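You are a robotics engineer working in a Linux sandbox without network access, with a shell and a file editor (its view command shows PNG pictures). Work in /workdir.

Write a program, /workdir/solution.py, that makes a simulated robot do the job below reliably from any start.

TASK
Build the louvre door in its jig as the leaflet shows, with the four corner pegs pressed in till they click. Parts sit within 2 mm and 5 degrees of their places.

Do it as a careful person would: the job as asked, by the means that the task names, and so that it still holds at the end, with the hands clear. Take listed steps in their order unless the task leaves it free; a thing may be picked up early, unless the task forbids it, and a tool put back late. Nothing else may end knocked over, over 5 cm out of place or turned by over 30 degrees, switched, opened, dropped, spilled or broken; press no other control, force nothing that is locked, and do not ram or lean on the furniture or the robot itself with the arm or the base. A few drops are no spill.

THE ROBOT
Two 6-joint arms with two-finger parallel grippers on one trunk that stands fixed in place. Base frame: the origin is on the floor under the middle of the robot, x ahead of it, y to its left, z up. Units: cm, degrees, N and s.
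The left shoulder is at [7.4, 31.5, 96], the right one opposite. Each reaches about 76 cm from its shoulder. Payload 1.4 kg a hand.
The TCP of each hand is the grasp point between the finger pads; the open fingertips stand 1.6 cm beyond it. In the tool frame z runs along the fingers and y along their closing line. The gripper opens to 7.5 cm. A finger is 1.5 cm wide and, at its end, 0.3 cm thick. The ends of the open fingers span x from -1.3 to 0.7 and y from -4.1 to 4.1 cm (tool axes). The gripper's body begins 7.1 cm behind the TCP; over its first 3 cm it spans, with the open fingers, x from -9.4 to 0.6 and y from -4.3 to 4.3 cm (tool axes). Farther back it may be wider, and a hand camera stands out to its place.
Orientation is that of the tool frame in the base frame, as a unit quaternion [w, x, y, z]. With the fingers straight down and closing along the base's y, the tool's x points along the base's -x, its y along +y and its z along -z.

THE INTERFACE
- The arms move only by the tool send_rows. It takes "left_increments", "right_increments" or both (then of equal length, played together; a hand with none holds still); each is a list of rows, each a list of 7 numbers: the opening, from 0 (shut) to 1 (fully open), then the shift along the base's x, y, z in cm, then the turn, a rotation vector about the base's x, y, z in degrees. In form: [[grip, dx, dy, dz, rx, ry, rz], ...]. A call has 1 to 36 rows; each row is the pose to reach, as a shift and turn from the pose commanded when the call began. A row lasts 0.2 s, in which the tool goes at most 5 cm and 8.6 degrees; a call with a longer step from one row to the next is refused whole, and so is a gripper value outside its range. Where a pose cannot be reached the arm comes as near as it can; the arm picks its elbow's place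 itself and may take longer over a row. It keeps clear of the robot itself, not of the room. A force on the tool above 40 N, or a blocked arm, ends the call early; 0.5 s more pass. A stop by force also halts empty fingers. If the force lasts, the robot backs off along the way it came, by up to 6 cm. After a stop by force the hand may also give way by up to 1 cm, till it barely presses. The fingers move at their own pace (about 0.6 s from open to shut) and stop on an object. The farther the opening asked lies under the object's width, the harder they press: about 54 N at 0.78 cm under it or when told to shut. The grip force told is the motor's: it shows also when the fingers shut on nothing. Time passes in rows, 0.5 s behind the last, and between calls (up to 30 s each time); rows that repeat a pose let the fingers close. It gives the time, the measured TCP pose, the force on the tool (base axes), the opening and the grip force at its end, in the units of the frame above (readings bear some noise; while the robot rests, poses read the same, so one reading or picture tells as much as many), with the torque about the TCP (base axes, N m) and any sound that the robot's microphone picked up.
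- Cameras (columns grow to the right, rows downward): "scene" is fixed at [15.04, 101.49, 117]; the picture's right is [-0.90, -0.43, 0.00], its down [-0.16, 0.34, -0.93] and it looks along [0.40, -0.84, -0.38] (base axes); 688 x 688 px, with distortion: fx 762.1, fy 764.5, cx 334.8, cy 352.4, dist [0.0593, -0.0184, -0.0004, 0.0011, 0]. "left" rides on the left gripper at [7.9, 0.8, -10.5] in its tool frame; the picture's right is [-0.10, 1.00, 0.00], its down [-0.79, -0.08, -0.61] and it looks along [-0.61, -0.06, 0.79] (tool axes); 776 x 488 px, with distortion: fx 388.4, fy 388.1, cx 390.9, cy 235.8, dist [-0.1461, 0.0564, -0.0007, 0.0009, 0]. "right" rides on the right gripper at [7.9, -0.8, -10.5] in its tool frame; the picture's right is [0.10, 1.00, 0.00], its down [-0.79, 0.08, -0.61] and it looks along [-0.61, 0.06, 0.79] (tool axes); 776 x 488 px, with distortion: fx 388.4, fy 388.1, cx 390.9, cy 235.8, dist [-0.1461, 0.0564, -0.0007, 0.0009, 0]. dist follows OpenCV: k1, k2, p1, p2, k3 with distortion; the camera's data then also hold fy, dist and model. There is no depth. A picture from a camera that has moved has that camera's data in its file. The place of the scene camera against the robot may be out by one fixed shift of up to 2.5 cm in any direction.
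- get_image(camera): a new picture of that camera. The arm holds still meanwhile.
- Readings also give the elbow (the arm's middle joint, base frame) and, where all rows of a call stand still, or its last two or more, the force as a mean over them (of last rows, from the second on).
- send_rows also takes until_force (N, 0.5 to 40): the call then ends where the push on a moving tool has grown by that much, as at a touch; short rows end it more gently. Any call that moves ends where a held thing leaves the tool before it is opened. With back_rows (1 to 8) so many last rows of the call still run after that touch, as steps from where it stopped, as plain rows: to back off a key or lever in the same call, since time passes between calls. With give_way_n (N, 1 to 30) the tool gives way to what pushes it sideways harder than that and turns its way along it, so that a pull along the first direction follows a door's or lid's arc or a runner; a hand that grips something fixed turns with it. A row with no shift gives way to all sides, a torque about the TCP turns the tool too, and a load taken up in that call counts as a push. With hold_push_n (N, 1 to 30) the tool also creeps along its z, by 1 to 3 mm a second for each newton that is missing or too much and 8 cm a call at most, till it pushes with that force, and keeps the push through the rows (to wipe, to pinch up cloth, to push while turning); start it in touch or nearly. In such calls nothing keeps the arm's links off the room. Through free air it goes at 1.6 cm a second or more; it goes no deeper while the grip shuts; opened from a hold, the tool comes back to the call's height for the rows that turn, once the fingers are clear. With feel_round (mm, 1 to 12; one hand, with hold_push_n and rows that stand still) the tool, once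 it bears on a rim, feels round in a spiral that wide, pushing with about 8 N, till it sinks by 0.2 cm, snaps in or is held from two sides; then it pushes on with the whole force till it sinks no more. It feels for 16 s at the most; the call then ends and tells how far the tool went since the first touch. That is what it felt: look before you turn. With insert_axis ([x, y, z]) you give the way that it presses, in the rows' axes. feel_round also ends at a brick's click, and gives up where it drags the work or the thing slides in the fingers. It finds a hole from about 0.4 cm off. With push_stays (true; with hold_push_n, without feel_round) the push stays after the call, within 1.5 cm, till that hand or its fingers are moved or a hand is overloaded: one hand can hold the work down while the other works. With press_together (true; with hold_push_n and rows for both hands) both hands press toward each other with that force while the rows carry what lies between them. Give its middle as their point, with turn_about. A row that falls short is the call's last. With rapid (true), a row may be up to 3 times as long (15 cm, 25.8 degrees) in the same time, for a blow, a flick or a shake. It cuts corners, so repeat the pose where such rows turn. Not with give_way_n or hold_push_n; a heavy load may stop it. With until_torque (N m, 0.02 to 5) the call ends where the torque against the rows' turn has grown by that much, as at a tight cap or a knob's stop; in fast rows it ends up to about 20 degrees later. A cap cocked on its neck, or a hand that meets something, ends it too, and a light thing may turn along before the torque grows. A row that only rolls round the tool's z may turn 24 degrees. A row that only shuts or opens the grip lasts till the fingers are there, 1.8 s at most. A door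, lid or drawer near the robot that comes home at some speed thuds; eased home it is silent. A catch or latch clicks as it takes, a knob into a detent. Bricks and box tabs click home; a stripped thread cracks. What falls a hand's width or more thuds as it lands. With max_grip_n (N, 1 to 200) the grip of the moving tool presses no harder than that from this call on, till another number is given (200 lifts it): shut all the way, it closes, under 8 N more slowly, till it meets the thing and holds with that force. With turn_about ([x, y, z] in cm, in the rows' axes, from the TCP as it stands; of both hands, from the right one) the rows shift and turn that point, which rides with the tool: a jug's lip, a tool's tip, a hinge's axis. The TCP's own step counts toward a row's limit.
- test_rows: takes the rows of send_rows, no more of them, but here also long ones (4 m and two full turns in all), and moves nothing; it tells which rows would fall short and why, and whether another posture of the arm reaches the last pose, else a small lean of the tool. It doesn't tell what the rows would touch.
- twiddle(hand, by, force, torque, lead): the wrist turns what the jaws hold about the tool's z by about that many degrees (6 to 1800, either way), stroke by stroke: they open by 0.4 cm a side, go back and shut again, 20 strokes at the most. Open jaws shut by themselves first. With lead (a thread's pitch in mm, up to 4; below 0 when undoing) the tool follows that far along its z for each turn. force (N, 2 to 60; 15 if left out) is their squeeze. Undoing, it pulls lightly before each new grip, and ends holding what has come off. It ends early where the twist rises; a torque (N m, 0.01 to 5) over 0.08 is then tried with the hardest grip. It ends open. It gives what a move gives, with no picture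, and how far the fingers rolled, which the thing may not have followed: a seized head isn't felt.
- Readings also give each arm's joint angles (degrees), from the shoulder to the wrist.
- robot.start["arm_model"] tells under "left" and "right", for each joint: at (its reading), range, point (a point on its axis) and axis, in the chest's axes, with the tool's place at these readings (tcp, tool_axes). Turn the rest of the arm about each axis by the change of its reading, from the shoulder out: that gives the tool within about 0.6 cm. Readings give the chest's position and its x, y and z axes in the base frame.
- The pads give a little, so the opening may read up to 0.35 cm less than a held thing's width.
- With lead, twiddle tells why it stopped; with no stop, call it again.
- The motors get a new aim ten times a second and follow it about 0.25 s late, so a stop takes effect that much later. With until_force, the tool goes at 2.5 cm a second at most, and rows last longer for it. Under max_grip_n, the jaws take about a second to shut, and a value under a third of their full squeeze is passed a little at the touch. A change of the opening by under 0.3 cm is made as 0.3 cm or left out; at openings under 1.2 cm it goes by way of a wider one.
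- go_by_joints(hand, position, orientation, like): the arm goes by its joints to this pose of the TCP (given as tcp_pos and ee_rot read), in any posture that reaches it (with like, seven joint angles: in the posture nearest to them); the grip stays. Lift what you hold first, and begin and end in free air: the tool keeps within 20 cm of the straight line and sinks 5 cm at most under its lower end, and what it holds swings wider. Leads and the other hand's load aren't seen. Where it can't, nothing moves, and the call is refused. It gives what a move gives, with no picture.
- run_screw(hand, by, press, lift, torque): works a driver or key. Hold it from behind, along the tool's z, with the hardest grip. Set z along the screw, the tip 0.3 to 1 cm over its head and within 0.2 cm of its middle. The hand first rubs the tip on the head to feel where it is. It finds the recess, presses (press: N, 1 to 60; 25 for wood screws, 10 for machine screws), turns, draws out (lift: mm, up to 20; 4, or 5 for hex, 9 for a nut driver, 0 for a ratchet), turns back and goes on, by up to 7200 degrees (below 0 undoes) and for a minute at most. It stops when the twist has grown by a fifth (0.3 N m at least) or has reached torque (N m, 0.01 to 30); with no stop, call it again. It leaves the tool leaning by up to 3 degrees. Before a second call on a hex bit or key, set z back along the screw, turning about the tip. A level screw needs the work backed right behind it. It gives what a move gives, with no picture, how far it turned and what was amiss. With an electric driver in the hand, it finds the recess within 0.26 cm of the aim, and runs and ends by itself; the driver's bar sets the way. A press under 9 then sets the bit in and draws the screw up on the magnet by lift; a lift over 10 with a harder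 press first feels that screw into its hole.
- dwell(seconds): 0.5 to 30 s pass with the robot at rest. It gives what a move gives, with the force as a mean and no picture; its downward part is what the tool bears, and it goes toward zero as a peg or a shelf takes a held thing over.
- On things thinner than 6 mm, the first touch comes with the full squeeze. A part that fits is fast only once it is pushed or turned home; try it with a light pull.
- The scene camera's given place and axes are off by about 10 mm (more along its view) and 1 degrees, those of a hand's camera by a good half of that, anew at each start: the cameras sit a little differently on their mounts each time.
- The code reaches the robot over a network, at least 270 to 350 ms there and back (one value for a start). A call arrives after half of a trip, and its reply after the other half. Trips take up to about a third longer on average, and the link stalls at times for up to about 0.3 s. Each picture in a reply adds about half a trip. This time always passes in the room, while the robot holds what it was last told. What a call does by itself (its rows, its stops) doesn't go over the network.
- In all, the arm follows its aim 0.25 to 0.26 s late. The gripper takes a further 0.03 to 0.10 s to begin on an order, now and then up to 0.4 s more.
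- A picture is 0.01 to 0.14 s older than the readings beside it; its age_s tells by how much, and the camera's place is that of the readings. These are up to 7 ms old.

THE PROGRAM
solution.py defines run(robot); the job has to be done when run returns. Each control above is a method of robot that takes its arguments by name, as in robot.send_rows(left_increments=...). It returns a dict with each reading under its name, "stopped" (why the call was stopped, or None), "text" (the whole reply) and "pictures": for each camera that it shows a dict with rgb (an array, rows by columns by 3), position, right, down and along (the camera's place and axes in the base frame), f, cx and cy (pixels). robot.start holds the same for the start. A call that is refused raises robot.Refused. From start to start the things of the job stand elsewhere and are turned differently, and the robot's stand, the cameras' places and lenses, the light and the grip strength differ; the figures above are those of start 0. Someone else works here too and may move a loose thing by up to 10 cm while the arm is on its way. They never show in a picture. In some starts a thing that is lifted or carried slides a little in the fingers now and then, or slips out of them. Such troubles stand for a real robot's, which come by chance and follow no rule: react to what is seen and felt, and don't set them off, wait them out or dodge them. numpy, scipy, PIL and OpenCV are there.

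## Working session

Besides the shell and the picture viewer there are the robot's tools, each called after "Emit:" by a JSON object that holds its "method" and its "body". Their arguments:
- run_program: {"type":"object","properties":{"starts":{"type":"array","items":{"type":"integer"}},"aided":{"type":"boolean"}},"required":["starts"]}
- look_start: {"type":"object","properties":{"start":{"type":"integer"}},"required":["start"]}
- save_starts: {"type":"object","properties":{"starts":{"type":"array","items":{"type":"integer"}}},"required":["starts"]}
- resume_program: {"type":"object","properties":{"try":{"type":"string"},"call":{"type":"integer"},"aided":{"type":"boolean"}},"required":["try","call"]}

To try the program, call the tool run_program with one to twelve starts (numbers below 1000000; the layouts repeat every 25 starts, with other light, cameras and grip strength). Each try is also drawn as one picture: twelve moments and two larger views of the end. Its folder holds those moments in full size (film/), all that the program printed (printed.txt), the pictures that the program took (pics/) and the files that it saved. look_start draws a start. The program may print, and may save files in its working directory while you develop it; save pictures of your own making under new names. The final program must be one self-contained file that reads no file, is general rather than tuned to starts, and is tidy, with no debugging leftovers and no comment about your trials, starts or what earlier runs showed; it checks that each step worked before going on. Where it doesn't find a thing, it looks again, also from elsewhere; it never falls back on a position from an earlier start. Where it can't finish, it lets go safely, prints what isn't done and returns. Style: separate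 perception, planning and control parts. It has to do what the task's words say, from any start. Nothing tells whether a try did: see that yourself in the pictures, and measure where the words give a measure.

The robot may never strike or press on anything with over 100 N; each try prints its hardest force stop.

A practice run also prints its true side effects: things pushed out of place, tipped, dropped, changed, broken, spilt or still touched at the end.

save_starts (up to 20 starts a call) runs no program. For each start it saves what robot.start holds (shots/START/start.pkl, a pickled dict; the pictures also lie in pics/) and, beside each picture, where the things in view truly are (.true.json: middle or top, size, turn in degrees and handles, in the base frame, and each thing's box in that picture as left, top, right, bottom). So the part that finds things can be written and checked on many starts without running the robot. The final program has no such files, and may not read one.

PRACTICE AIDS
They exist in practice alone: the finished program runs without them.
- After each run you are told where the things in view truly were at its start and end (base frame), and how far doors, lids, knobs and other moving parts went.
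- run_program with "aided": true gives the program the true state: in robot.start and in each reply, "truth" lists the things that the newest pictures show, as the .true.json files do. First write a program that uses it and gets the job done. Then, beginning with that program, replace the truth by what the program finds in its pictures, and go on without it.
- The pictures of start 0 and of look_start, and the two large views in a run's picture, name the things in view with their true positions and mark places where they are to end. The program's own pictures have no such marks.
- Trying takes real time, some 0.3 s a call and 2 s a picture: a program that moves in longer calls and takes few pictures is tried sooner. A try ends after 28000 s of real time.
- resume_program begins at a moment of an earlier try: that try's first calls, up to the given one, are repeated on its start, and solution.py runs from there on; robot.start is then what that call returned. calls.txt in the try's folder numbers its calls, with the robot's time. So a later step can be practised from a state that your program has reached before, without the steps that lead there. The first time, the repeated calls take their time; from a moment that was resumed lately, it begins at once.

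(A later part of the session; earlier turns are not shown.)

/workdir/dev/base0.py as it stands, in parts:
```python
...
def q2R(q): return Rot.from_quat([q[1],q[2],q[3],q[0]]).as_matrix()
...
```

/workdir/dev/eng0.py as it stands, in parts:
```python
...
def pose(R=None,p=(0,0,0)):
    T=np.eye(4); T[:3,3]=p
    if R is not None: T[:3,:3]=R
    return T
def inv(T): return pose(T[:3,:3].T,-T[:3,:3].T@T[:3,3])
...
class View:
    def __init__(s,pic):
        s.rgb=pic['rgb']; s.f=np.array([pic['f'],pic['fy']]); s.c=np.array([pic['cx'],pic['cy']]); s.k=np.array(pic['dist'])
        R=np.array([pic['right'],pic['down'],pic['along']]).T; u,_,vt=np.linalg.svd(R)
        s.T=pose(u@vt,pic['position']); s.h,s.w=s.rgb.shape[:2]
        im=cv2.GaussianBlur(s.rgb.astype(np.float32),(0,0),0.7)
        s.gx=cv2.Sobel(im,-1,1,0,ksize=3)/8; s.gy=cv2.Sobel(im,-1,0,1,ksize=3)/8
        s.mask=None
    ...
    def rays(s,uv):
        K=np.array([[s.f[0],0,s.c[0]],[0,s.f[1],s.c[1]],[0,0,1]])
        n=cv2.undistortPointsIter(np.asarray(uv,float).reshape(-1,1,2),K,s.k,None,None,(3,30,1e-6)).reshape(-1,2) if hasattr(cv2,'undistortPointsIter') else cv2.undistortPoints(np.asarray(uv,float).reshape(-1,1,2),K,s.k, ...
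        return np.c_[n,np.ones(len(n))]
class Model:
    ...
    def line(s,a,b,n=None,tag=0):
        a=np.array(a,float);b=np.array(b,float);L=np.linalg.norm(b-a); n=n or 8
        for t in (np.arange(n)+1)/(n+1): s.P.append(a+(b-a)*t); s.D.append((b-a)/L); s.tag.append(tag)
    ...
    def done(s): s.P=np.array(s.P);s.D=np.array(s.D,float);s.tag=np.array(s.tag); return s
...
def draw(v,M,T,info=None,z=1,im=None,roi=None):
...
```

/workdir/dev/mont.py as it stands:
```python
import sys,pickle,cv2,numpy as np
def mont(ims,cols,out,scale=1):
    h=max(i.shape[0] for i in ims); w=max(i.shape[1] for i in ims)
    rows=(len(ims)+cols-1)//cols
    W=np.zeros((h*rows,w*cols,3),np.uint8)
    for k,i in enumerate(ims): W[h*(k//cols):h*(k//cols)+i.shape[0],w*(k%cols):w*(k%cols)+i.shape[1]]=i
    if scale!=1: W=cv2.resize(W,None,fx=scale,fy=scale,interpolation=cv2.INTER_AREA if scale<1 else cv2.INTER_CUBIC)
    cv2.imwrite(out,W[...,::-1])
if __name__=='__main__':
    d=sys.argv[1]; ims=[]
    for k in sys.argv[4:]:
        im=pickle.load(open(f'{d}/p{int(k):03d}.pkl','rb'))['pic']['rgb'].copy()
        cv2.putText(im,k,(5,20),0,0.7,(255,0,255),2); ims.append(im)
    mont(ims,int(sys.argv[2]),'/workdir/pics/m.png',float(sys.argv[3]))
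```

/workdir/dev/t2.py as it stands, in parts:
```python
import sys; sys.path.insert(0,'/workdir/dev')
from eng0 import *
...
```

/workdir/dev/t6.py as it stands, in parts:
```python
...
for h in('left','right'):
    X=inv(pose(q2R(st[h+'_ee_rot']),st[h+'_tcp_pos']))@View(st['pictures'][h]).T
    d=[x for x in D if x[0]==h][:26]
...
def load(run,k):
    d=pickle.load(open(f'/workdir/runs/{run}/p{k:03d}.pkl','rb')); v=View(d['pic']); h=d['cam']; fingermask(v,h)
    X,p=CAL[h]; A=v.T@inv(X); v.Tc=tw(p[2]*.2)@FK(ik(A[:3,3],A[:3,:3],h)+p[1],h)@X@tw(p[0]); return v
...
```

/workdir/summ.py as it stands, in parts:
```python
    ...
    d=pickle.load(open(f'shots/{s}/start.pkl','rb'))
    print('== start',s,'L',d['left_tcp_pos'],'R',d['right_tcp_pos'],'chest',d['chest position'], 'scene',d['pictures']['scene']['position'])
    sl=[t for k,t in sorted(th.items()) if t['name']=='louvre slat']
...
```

Emit:
{"method": "run_program", "body": {"starts": [9], "aided": true}}

```text
start 9: the program crashed; ended at 77 s after 53 calls; force stops 0; side effects: none; picture: runs/006_start9/film.png
truly, at the start (base frame, cm): louvre jig middle [42.5, 4.0, 75.8], turned -90.0 degrees; left slotted stile middle [42.5, -15.5, 76.3], turned -90.0 degrees; lapped rail middle [42.5, -28.5, 76.3], turned 0.0 degrees; cover strip middle [34.8, 53.9, 75.0], turned -88.0 degrees; right slotted stile middle [42.5, -21.9, 76.3], turned -90.0 degrees; lapped rail middle [47.7, -35.7, 76.3], turned -179.0 degrees; cover strip middle [40.3, 41.7, 76.0], turned -90.0 degrees; louvre slat middle [26.3, 29.9, 76.4], turned -90.0 degrees; louvre slat middle [29.4, 29.9, 76.4], turned -90.0 degrees; louvre slat middle [32.5, 29.9, 76.4], turned -90.0 degrees; louvre slat middle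 [35.6, 29.8, 76.4], turned -90.0 degrees; louvre slat middle [38.7, 29.8, 76.4], turned -90.0 degrees; louvre slat middle [41.8, 29.8, 76.4], turned -90.0 degrees; louvre slat middle [44.9, 29.8, 76.4], turned -90.0 degrees; louvre slat middle [48.0, 29.8, 76.4], turned -90.0 degrees; louvre slat middle [51.1, 29.7, 76.4], turned -90.0 degrees
truly, at the end (base frame, cm): louvre jig middle [42.5, 4.0, 75.8], turned -90.0 degrees; left slotted stile middle [42.5, -15.5, 76.3], turned -90.0 degrees; lapped rail middle [42.5, -28.5, 76.3], turned 0.0 degrees; cover strip middle [34.8, 53.9, 75.0], turned -88.0 degrees; right slotted stile middle [42.5, -21.9, 76.3], turned -90.0 degrees; lapped rail middle [47.7, -35.7, 76.3], turned -179.0 degrees; cover strip middle [40.3, 41.7, 76.0], turned -90.0 degrees; louvre slat middle [26.3, 29.9, 76.4], turned -90.0 degrees; louvre slat middle [29.4, 29.9, 76.4], turned -90.0 degrees; louvre slat middle [32.5, 29.9, 76.4], turned -90.0 degrees; louvre slat middle [35.6, 29.8, 76.4], turned -90.0 degrees; louvre slat middle [38.7, 29.8, 76.4], turned -90.0 degrees; louvre slat middle [41.8, 29.8, 76.4], turned -90.0 degrees; louvre slat middle [48.0, 29.8, 76.4], turned -90.0 degrees; louvre slat middle [51.1, 29.7, 76.4], turned -90.0 degrees; louvre slat middle [54.2, 29.7, 76.4], turned -90.0 degrees
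0 left [41.  4. 81.]
1 0.66 4.99 0.0
2 0.33 2.51 0.0
3 0.1 0.79 0.1
4 0 0.0 40.4
5 1 7.48 0.0
no right [41, 4, 81] None
6 0.66 4.99 0.1
7 0.33 2.51 0.0
8 0.1 0.79 0.1
9 0 0.0 40.3
10 1 7.5 0.1
11 left [34.  3. 86.]
13 left [34.  5. 95.]
14 left [34.  8. 87.]
15 right [ 30. -36.  80.]
16 right [ 26. -38.  78.]
17 right [ 36. -42.  82.]
18 left [28. 54. 82.]
19 left [27. 54. 79.]
20 left [34. 54. 81.]
21 left [34. 52. 80.]
Traceback (most recent call last):
  File "solution.py", line 85, in run
    go('left',[28,54,82],ori(0,0)); go('left',[27,54,79],ori(0,20)); go('left',[34,54,81],ori(90,0)); go('left',[34,52,80],ori(90,25)); go('left',[38,53,80],ori(-60,20))
                                                                                                                                        ~~^^^^^^^^^^^^^^^^^^^^^^^^^^^^^^^
  File "solution.py", line 65, in go
    g.last=r=robot.send_rows(**{h+'_increments':[[float(x) for x in w] for w in rows]}); g.cmd[h]=[p,R]
             ~~~~~~~~~~~~~~~^^^^^^^^^^^^^^^^^^^^^^^^^^^^^^^^^^^^^^^^^^^^^^^^^^^^^^^^^^^
Refused: the rows must be a list of 1 to 36 entries
```

```bash
cd /workdir; python3 dev/mont.py runs/006_start9 3 0.85 0 4 9 11 12 13 14 16 21
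```

```text
(no output)
```

View /workdir/pics/m.png

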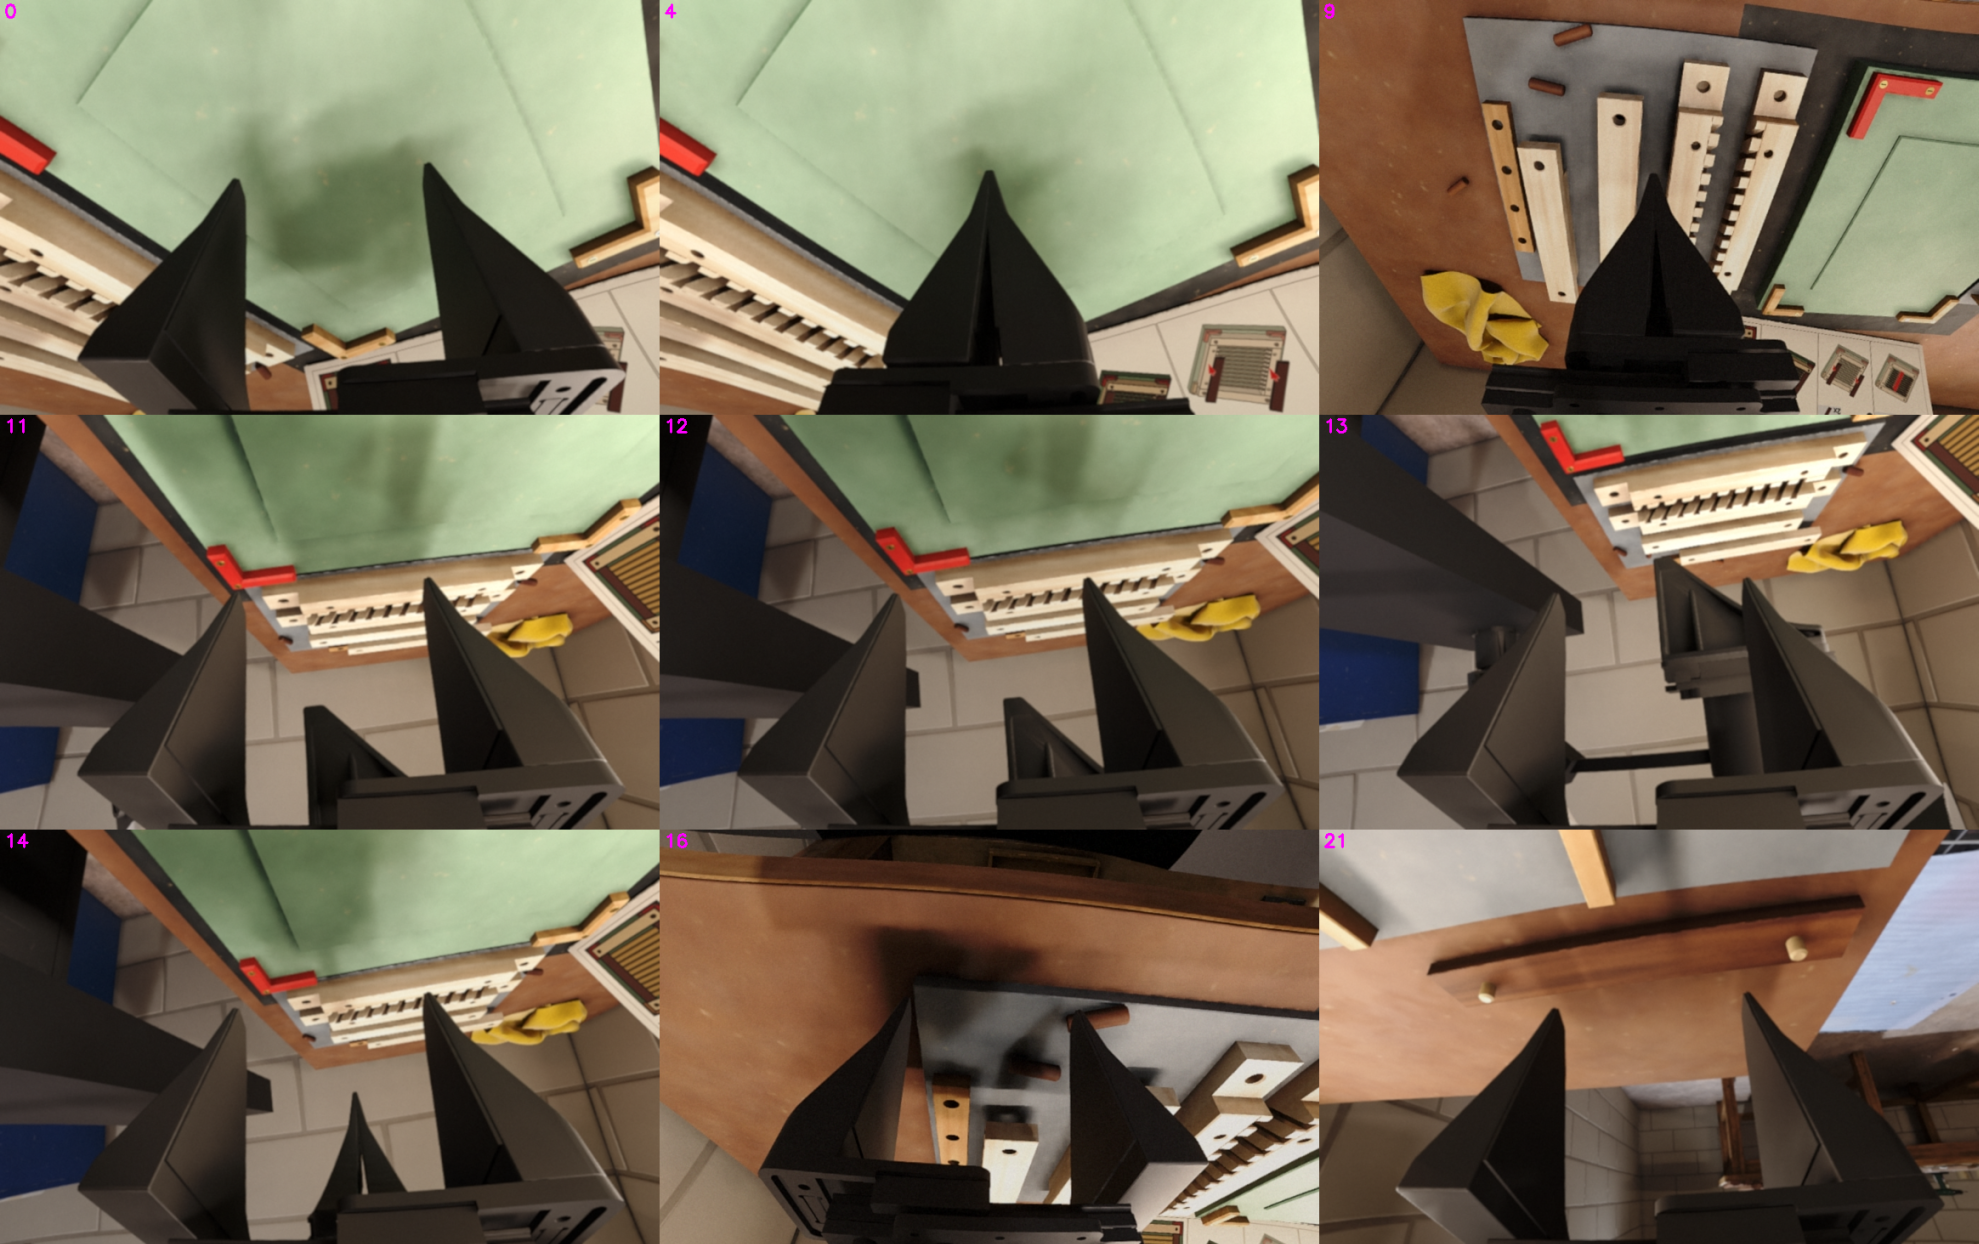

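```bash
cd /workdir; python3 - <<'E'
import sys; sys.path.insert(0,'dev')
from eng0 import *
from mont import mont
np.set_printoptions(precision=2,suppress=True,linewidth=200)
G=lambda k:pickle.load(open(f'runs/006_start9/p{k:03d}.pkl','rb'))
for k in(11,12): d=G(k); print(d['pic']['position'],d['pic']['age_s'],d['read']['left_tcp_pos'],d['read']['left_ee_rot'],d['cmd']['left'][0])
def z(k,x,y,w,h,s):
    im=G(k)['pic']['rgb'][y:y+h,x:x+w]; im=(255*(im/255.)**.55).astype(np.uint8); im=cv2.resize(im,None,fx=s,fy=s,interpolation=cv2.INTER_CUBIC)
    for a in range(-x%10,w,10): cv2.line(im,(int((a+.5)*s),0),(int((a+.5)*s),6),(0,0,255)); cv2.putText(im,str(a+x),(int(a*s)-8,18),0,.35,(0,0,255))
    for a in range(-y%10,h,10): cv2.line(im,(0,int((a+.5)*s)),(6,int((a+.5)*s)),(0,0,255)); cv2.putText(im,str(a+y),(8,int((a+.5)*s)+4),0,.35,(0,0,255))
    return im
mont([z(0,230,185,80,100,6),z(0,480,185,80,100,6),z(4,350,185,80,100,6),z(12,390,320,80,100,6),z(14,380,300,80,100,6),z(13,385,160,80,100,6)],3,'pics/m.png',1)
E
```

```text
[34.53 17.1  90.18] 0.054 [34.72, 4.75, 85.66] [0.2, 0.653, 0.705, -0.192] [34.  3. 86.]
[34.49 15.94 90.  ] 0.037 [34.01, 3.46, 85.82] [0.205, 0.668, 0.685, -0.206] [34.  3. 86.]
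```

View /workdir/pics/m.png

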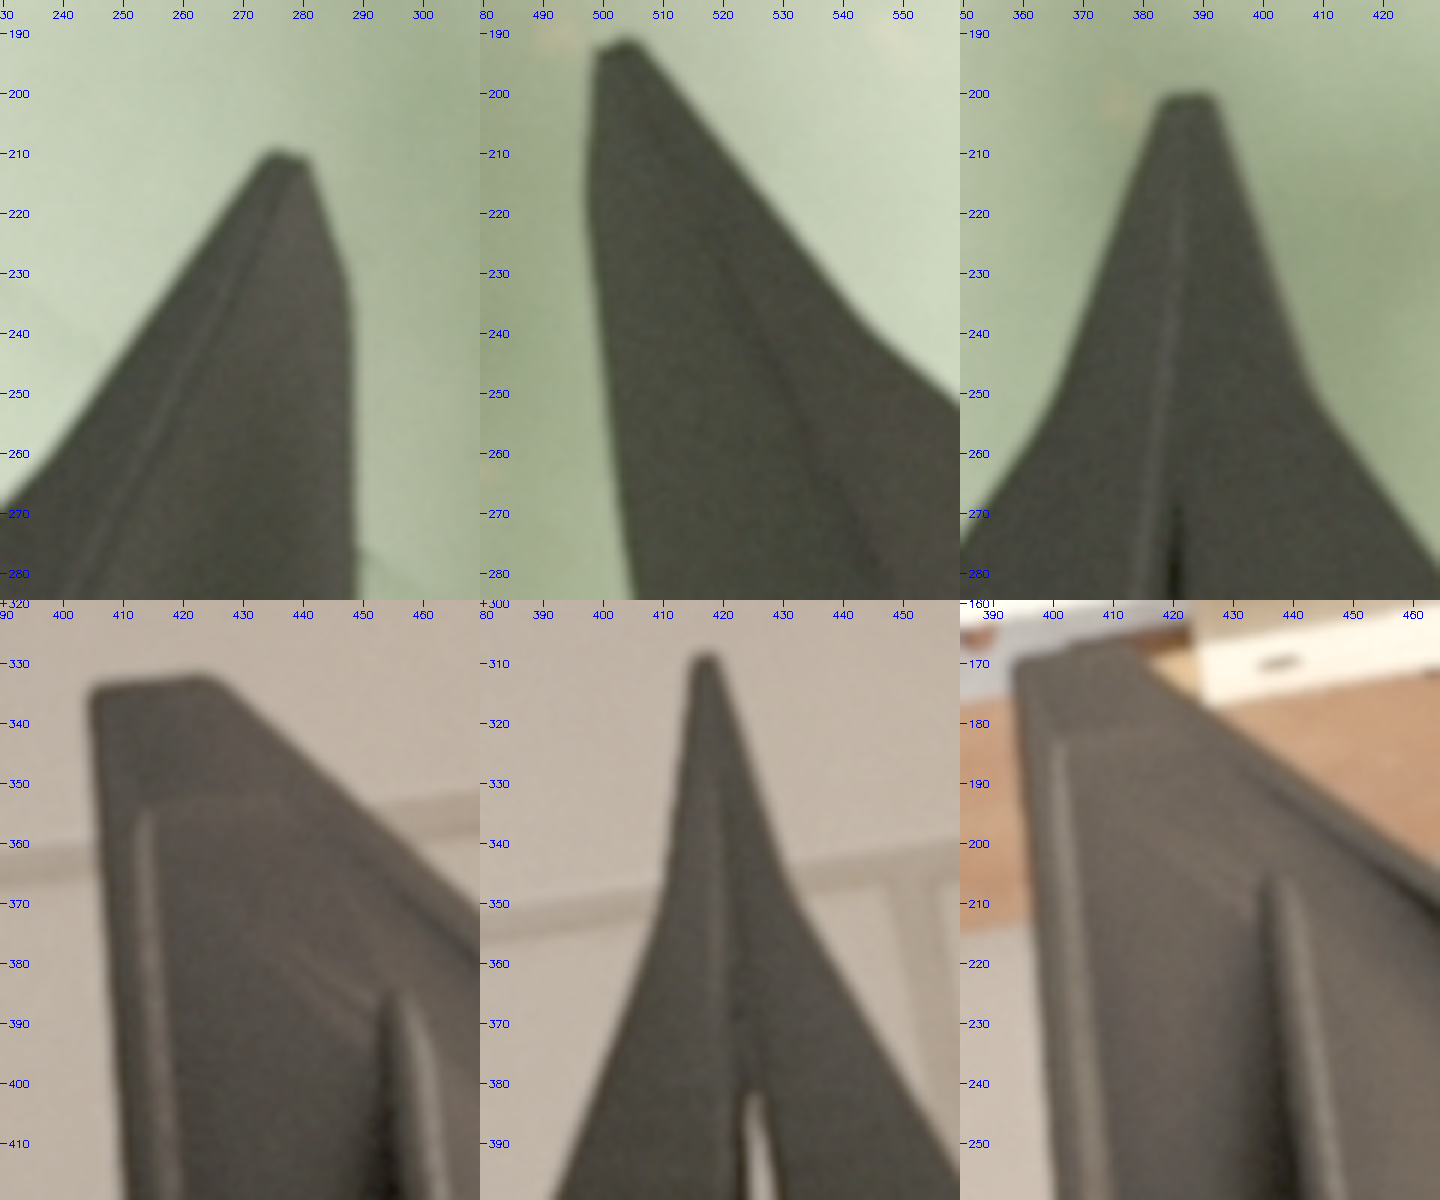

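```bash
cd /workdir; cat > dev/t7.py <<'E'
import sys; sys.path.insert(0,'/workdir/dev')
from t2 import *
from scipy.optimize import least_squares
G=lambda k:pickle.load(open(f'/workdir/runs/006_start9/p{k:03d}.pkl','rb'))
st=pickle.load(open('/workdir/shots/9/start.pkl','rb'))
h='left'
X=inv(pose(q2R(st[h+'_ee_rot']),st[h+'_tcp_pos']))@View(st['pictures'][h]).T
v=View(G(0)['pic'])
def tri(a,b,ga,gb,sa=-1,sb=1):
    # same finger point seen at (side sa, half opening ga) and (sb, gb), mirrored across the middle
    ra=X[:3,:3]@v.rays([a])[0]; rb=X[:3,:3]@v.rays([b])[0]; o=X[:3,3]
    A=np.c_[ra,-rb]; t=np.linalg.lstsq(A,[0,sa*ga-sb*gb,0],rcond=None)[0]
    return o+ra*t[0]-[0,sa*ga,0],o+rb*t[1]-[0,sb*gb,0]
print(X)
print('tip inner',tri((280.5,210.5),(499,192),3.75,3.75))
print('tip outer -',tri((274.5,209.3),(382.5,200.3),3.75,0,-1,-1))
print('tip outer +',tri((505.5,190.5),(391.5,199.7),3.75,0,1,1))
print('tip rear',tri((288,233),(497,218),3.75,3.75))
print('knee -',tri((239,261),(365.5,251),3.75,0,-1,-1))
print('knee +',tri((544,239),(408.5,250.5),3.75,0,1,1))
def z(k,x,y,w,h,s):
    im=G(k)['pic']['rgb'][y:y+h,x:x+w]; im=(255*(im/255.)**.55).astype(np.uint8); im=cv2.resize(im,None,fx=s,fy=s,interpolation=cv2.INTER_CUBIC)
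    for a in range(-x%20,w,20): cv2.line(im,(int((a+.5)*s),0),(int((a+.5)*s),6),(0,0,255)); cv2.putText(im,str(a+x),(int(a*s)-8,18),0,.35,(0,0,255))
    for a in range(-y%20,h,20): cv2.line(im,(0,int((a+.5)*s)),(6,int((a+.5)*s)),(0,0,255)); cv2.putText(im,str(a+y),(8,int((a+.5)*s)+4),0,.35,(0,0,255))
    return im
mont([z(0,60,240,700,248,2),z(4,60,240,700,248,2)],1,'/workdir/pics/m.png',1)
E
python3 dev/t7.py
```

```text
[[ -0.1   -0.79  -0.61   7.99]
 [  1.    -0.08  -0.06   0.83]
 [ -0.    -0.61   0.79 -10.35]
 [  0.     0.     0.     1.  ]]
tip inner (array([0.92, 0.04, 0.7 ]), array([0.93, 0.04, 0.71]))
tip outer - (array([ 1.03, -0.13,  0.63]), array([ 1.02, -0.13,  0.62]))
tip outer + (array([1.13, 0.18, 0.46]), array([1.12, 0.18, 0.45]))
tip rear (array([-0.09,  0.04,  0.73]), array([-0.13,  0.04,  0.7 ]))
knee - (array([ 1.07, -0.55, -2.05]), array([ 1.09, -0.55, -2.04]))
knee + (array([ 1.12,  0.65, -2.15]), array([ 1.1 ,  0.65, -2.16]))
```

View /workdir/pics/m.png

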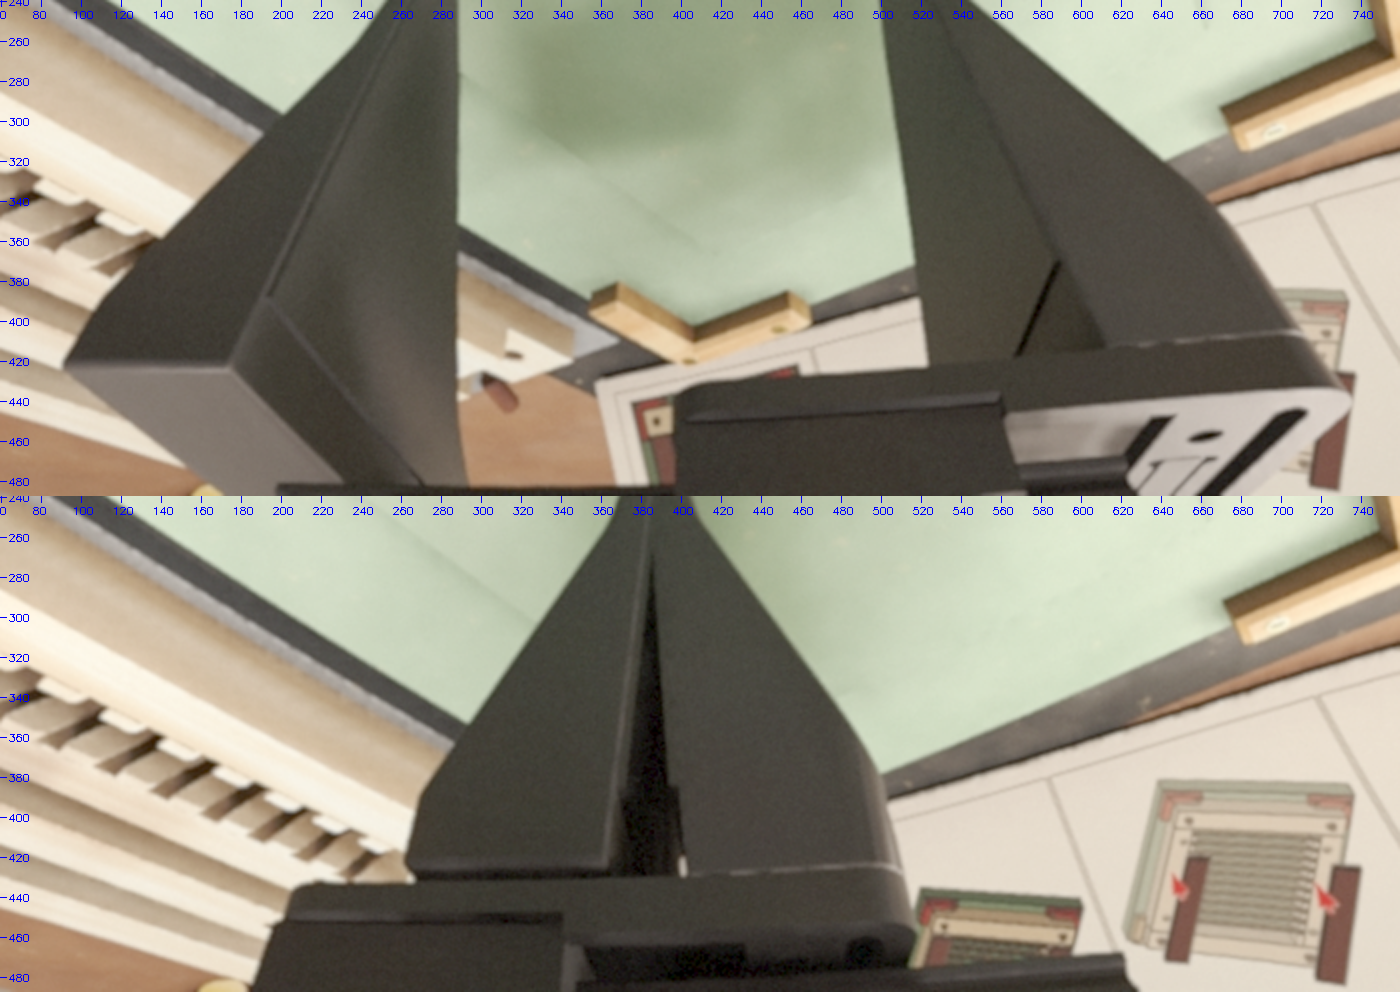

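```bash
cd /workdir; cat > dev/t8.py <<'E'
import sys; sys.path.insert(0,'/workdir/dev')
from t2 import *
G=lambda k:pickle.load(open(f'/workdir/runs/006_start9/p{k:03d}.pkl','rb'))
def mount(st,h): return inv(pose(q2R(st[h+'_ee_rot']),st[h+'_tcp_pos']))@View(st['pictures'][h]).T
FP=dict(t0=.16,rx=-.45,kz=-1.15,kt=.6,ez=-5.,et=1.9,fx=-3.5,fz=-3.,fe=0.05,dx=0.,bz=-6.,bt=2.1,bi=.3)
def fingers(P,g,m):
    M=Model()
    for s in(1,-1):
        f=lambda x,y,z:[x,s*m*(g+y),z]
        x0=.6
        X=lambda z:x0+P['dx']*(1.6-z)/7
        M.line(f(x0,0,1.6),f(x0,P['t0'],1.6),3)
        M.line(f(x0,P['t0'],1.6),f(X(P['kz']),P['kt'],P['kz']),12)
        e=(P['et']-P['kt'])/(P['ez']-P['kz']); z=-5 if s<0 else -4
        M.line(f(X(P['kz']),P['kt'],P['kz']),f(X(z),P['kt']+e*(z-P['kz']),z),14)
        if g>1:
            M.line(f(x0,0,1.6),f(P['rx'],0,1.6),5)
            M.line(f(P['rx'],0,1.6),f(P['fx'],P['fe'],P['fz']),16)
        if s<0 and g>2: M.line(f(X(P['bz']),P['bi'],P['bz']),f(X(P['bz']),P['bt'],P['bz']),8)
    return M.done()
if __name__=='__main__':
    st=pickle.load(open('/workdir/shots/9/start.pkl','rb'))
    P=dict(FP); ims=[]
    X=mount(st,'left'); 
    for k,g in((0,3.75),(2,1.255),(4,0)):
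        v=View(G(k)['pic']); v.rgb=(255*(v.rgb/255.)**.55).astype(np.uint8); ims.append(draw(v,fingers(P,g,1),inv(pose(None,[-.4,0,.95])@X),z=1))
    mont(ims,2,'/workdir/pics/m.png',1)
    v=View(G(0)['pic'])
    def tri(a,b,ga,gb,sa=-1,sb=1):
        ra=X[:3,:3]@v.rays([a])[0]; rb=X[:3,:3]@v.rays([b])[0]; o=X[:3,3]+[-.4,0,.95]
        A=np.c_[ra,-rb]; t=np.linalg.lstsq(A,[0,sa*ga-sb*gb,0],rcond=None)[0]
        return o+ra*t[0]-[0,sa*ga,0],o+rb*t[1]-[0,sb*gb,0]
    print(tri((91,422),(261,422),3.75,0,-1,-1),tri((175,423),(364,424),3.75,0,-1,-1),tri((109,390),(269,390),3.75,0,-1,-1),tri((655,330),(487,352),3.75,0,1,1),tri((735,437),(517,456),3.75,0,1,1),tri((398,432),(204,436),3.75,0,1,1),sep='\n')
E
python3 dev/t8.py
```

```text
(array([ 0.69, -2.35, -6.  ]), array([ 0.69, -2.35, -6.  ]))
(array([ 0.82, -0.32, -6.09]), array([ 0.8 , -0.32, -6.13]))
(array([ 0.73, -2.33, -5.3 ]), array([ 0.72, -2.33, -5.33]))
(array([ 0.56,  2.19, -4.41]), array([ 0.49,  2.2 , -4.53]))
(array([ 0.64,  2.31, -6.77]), array([ 0.63,  2.31, -6.79]))
(array([ 0.65, -3.47, -6.24]), array([ 0.64, -3.47, -6.26]))
```

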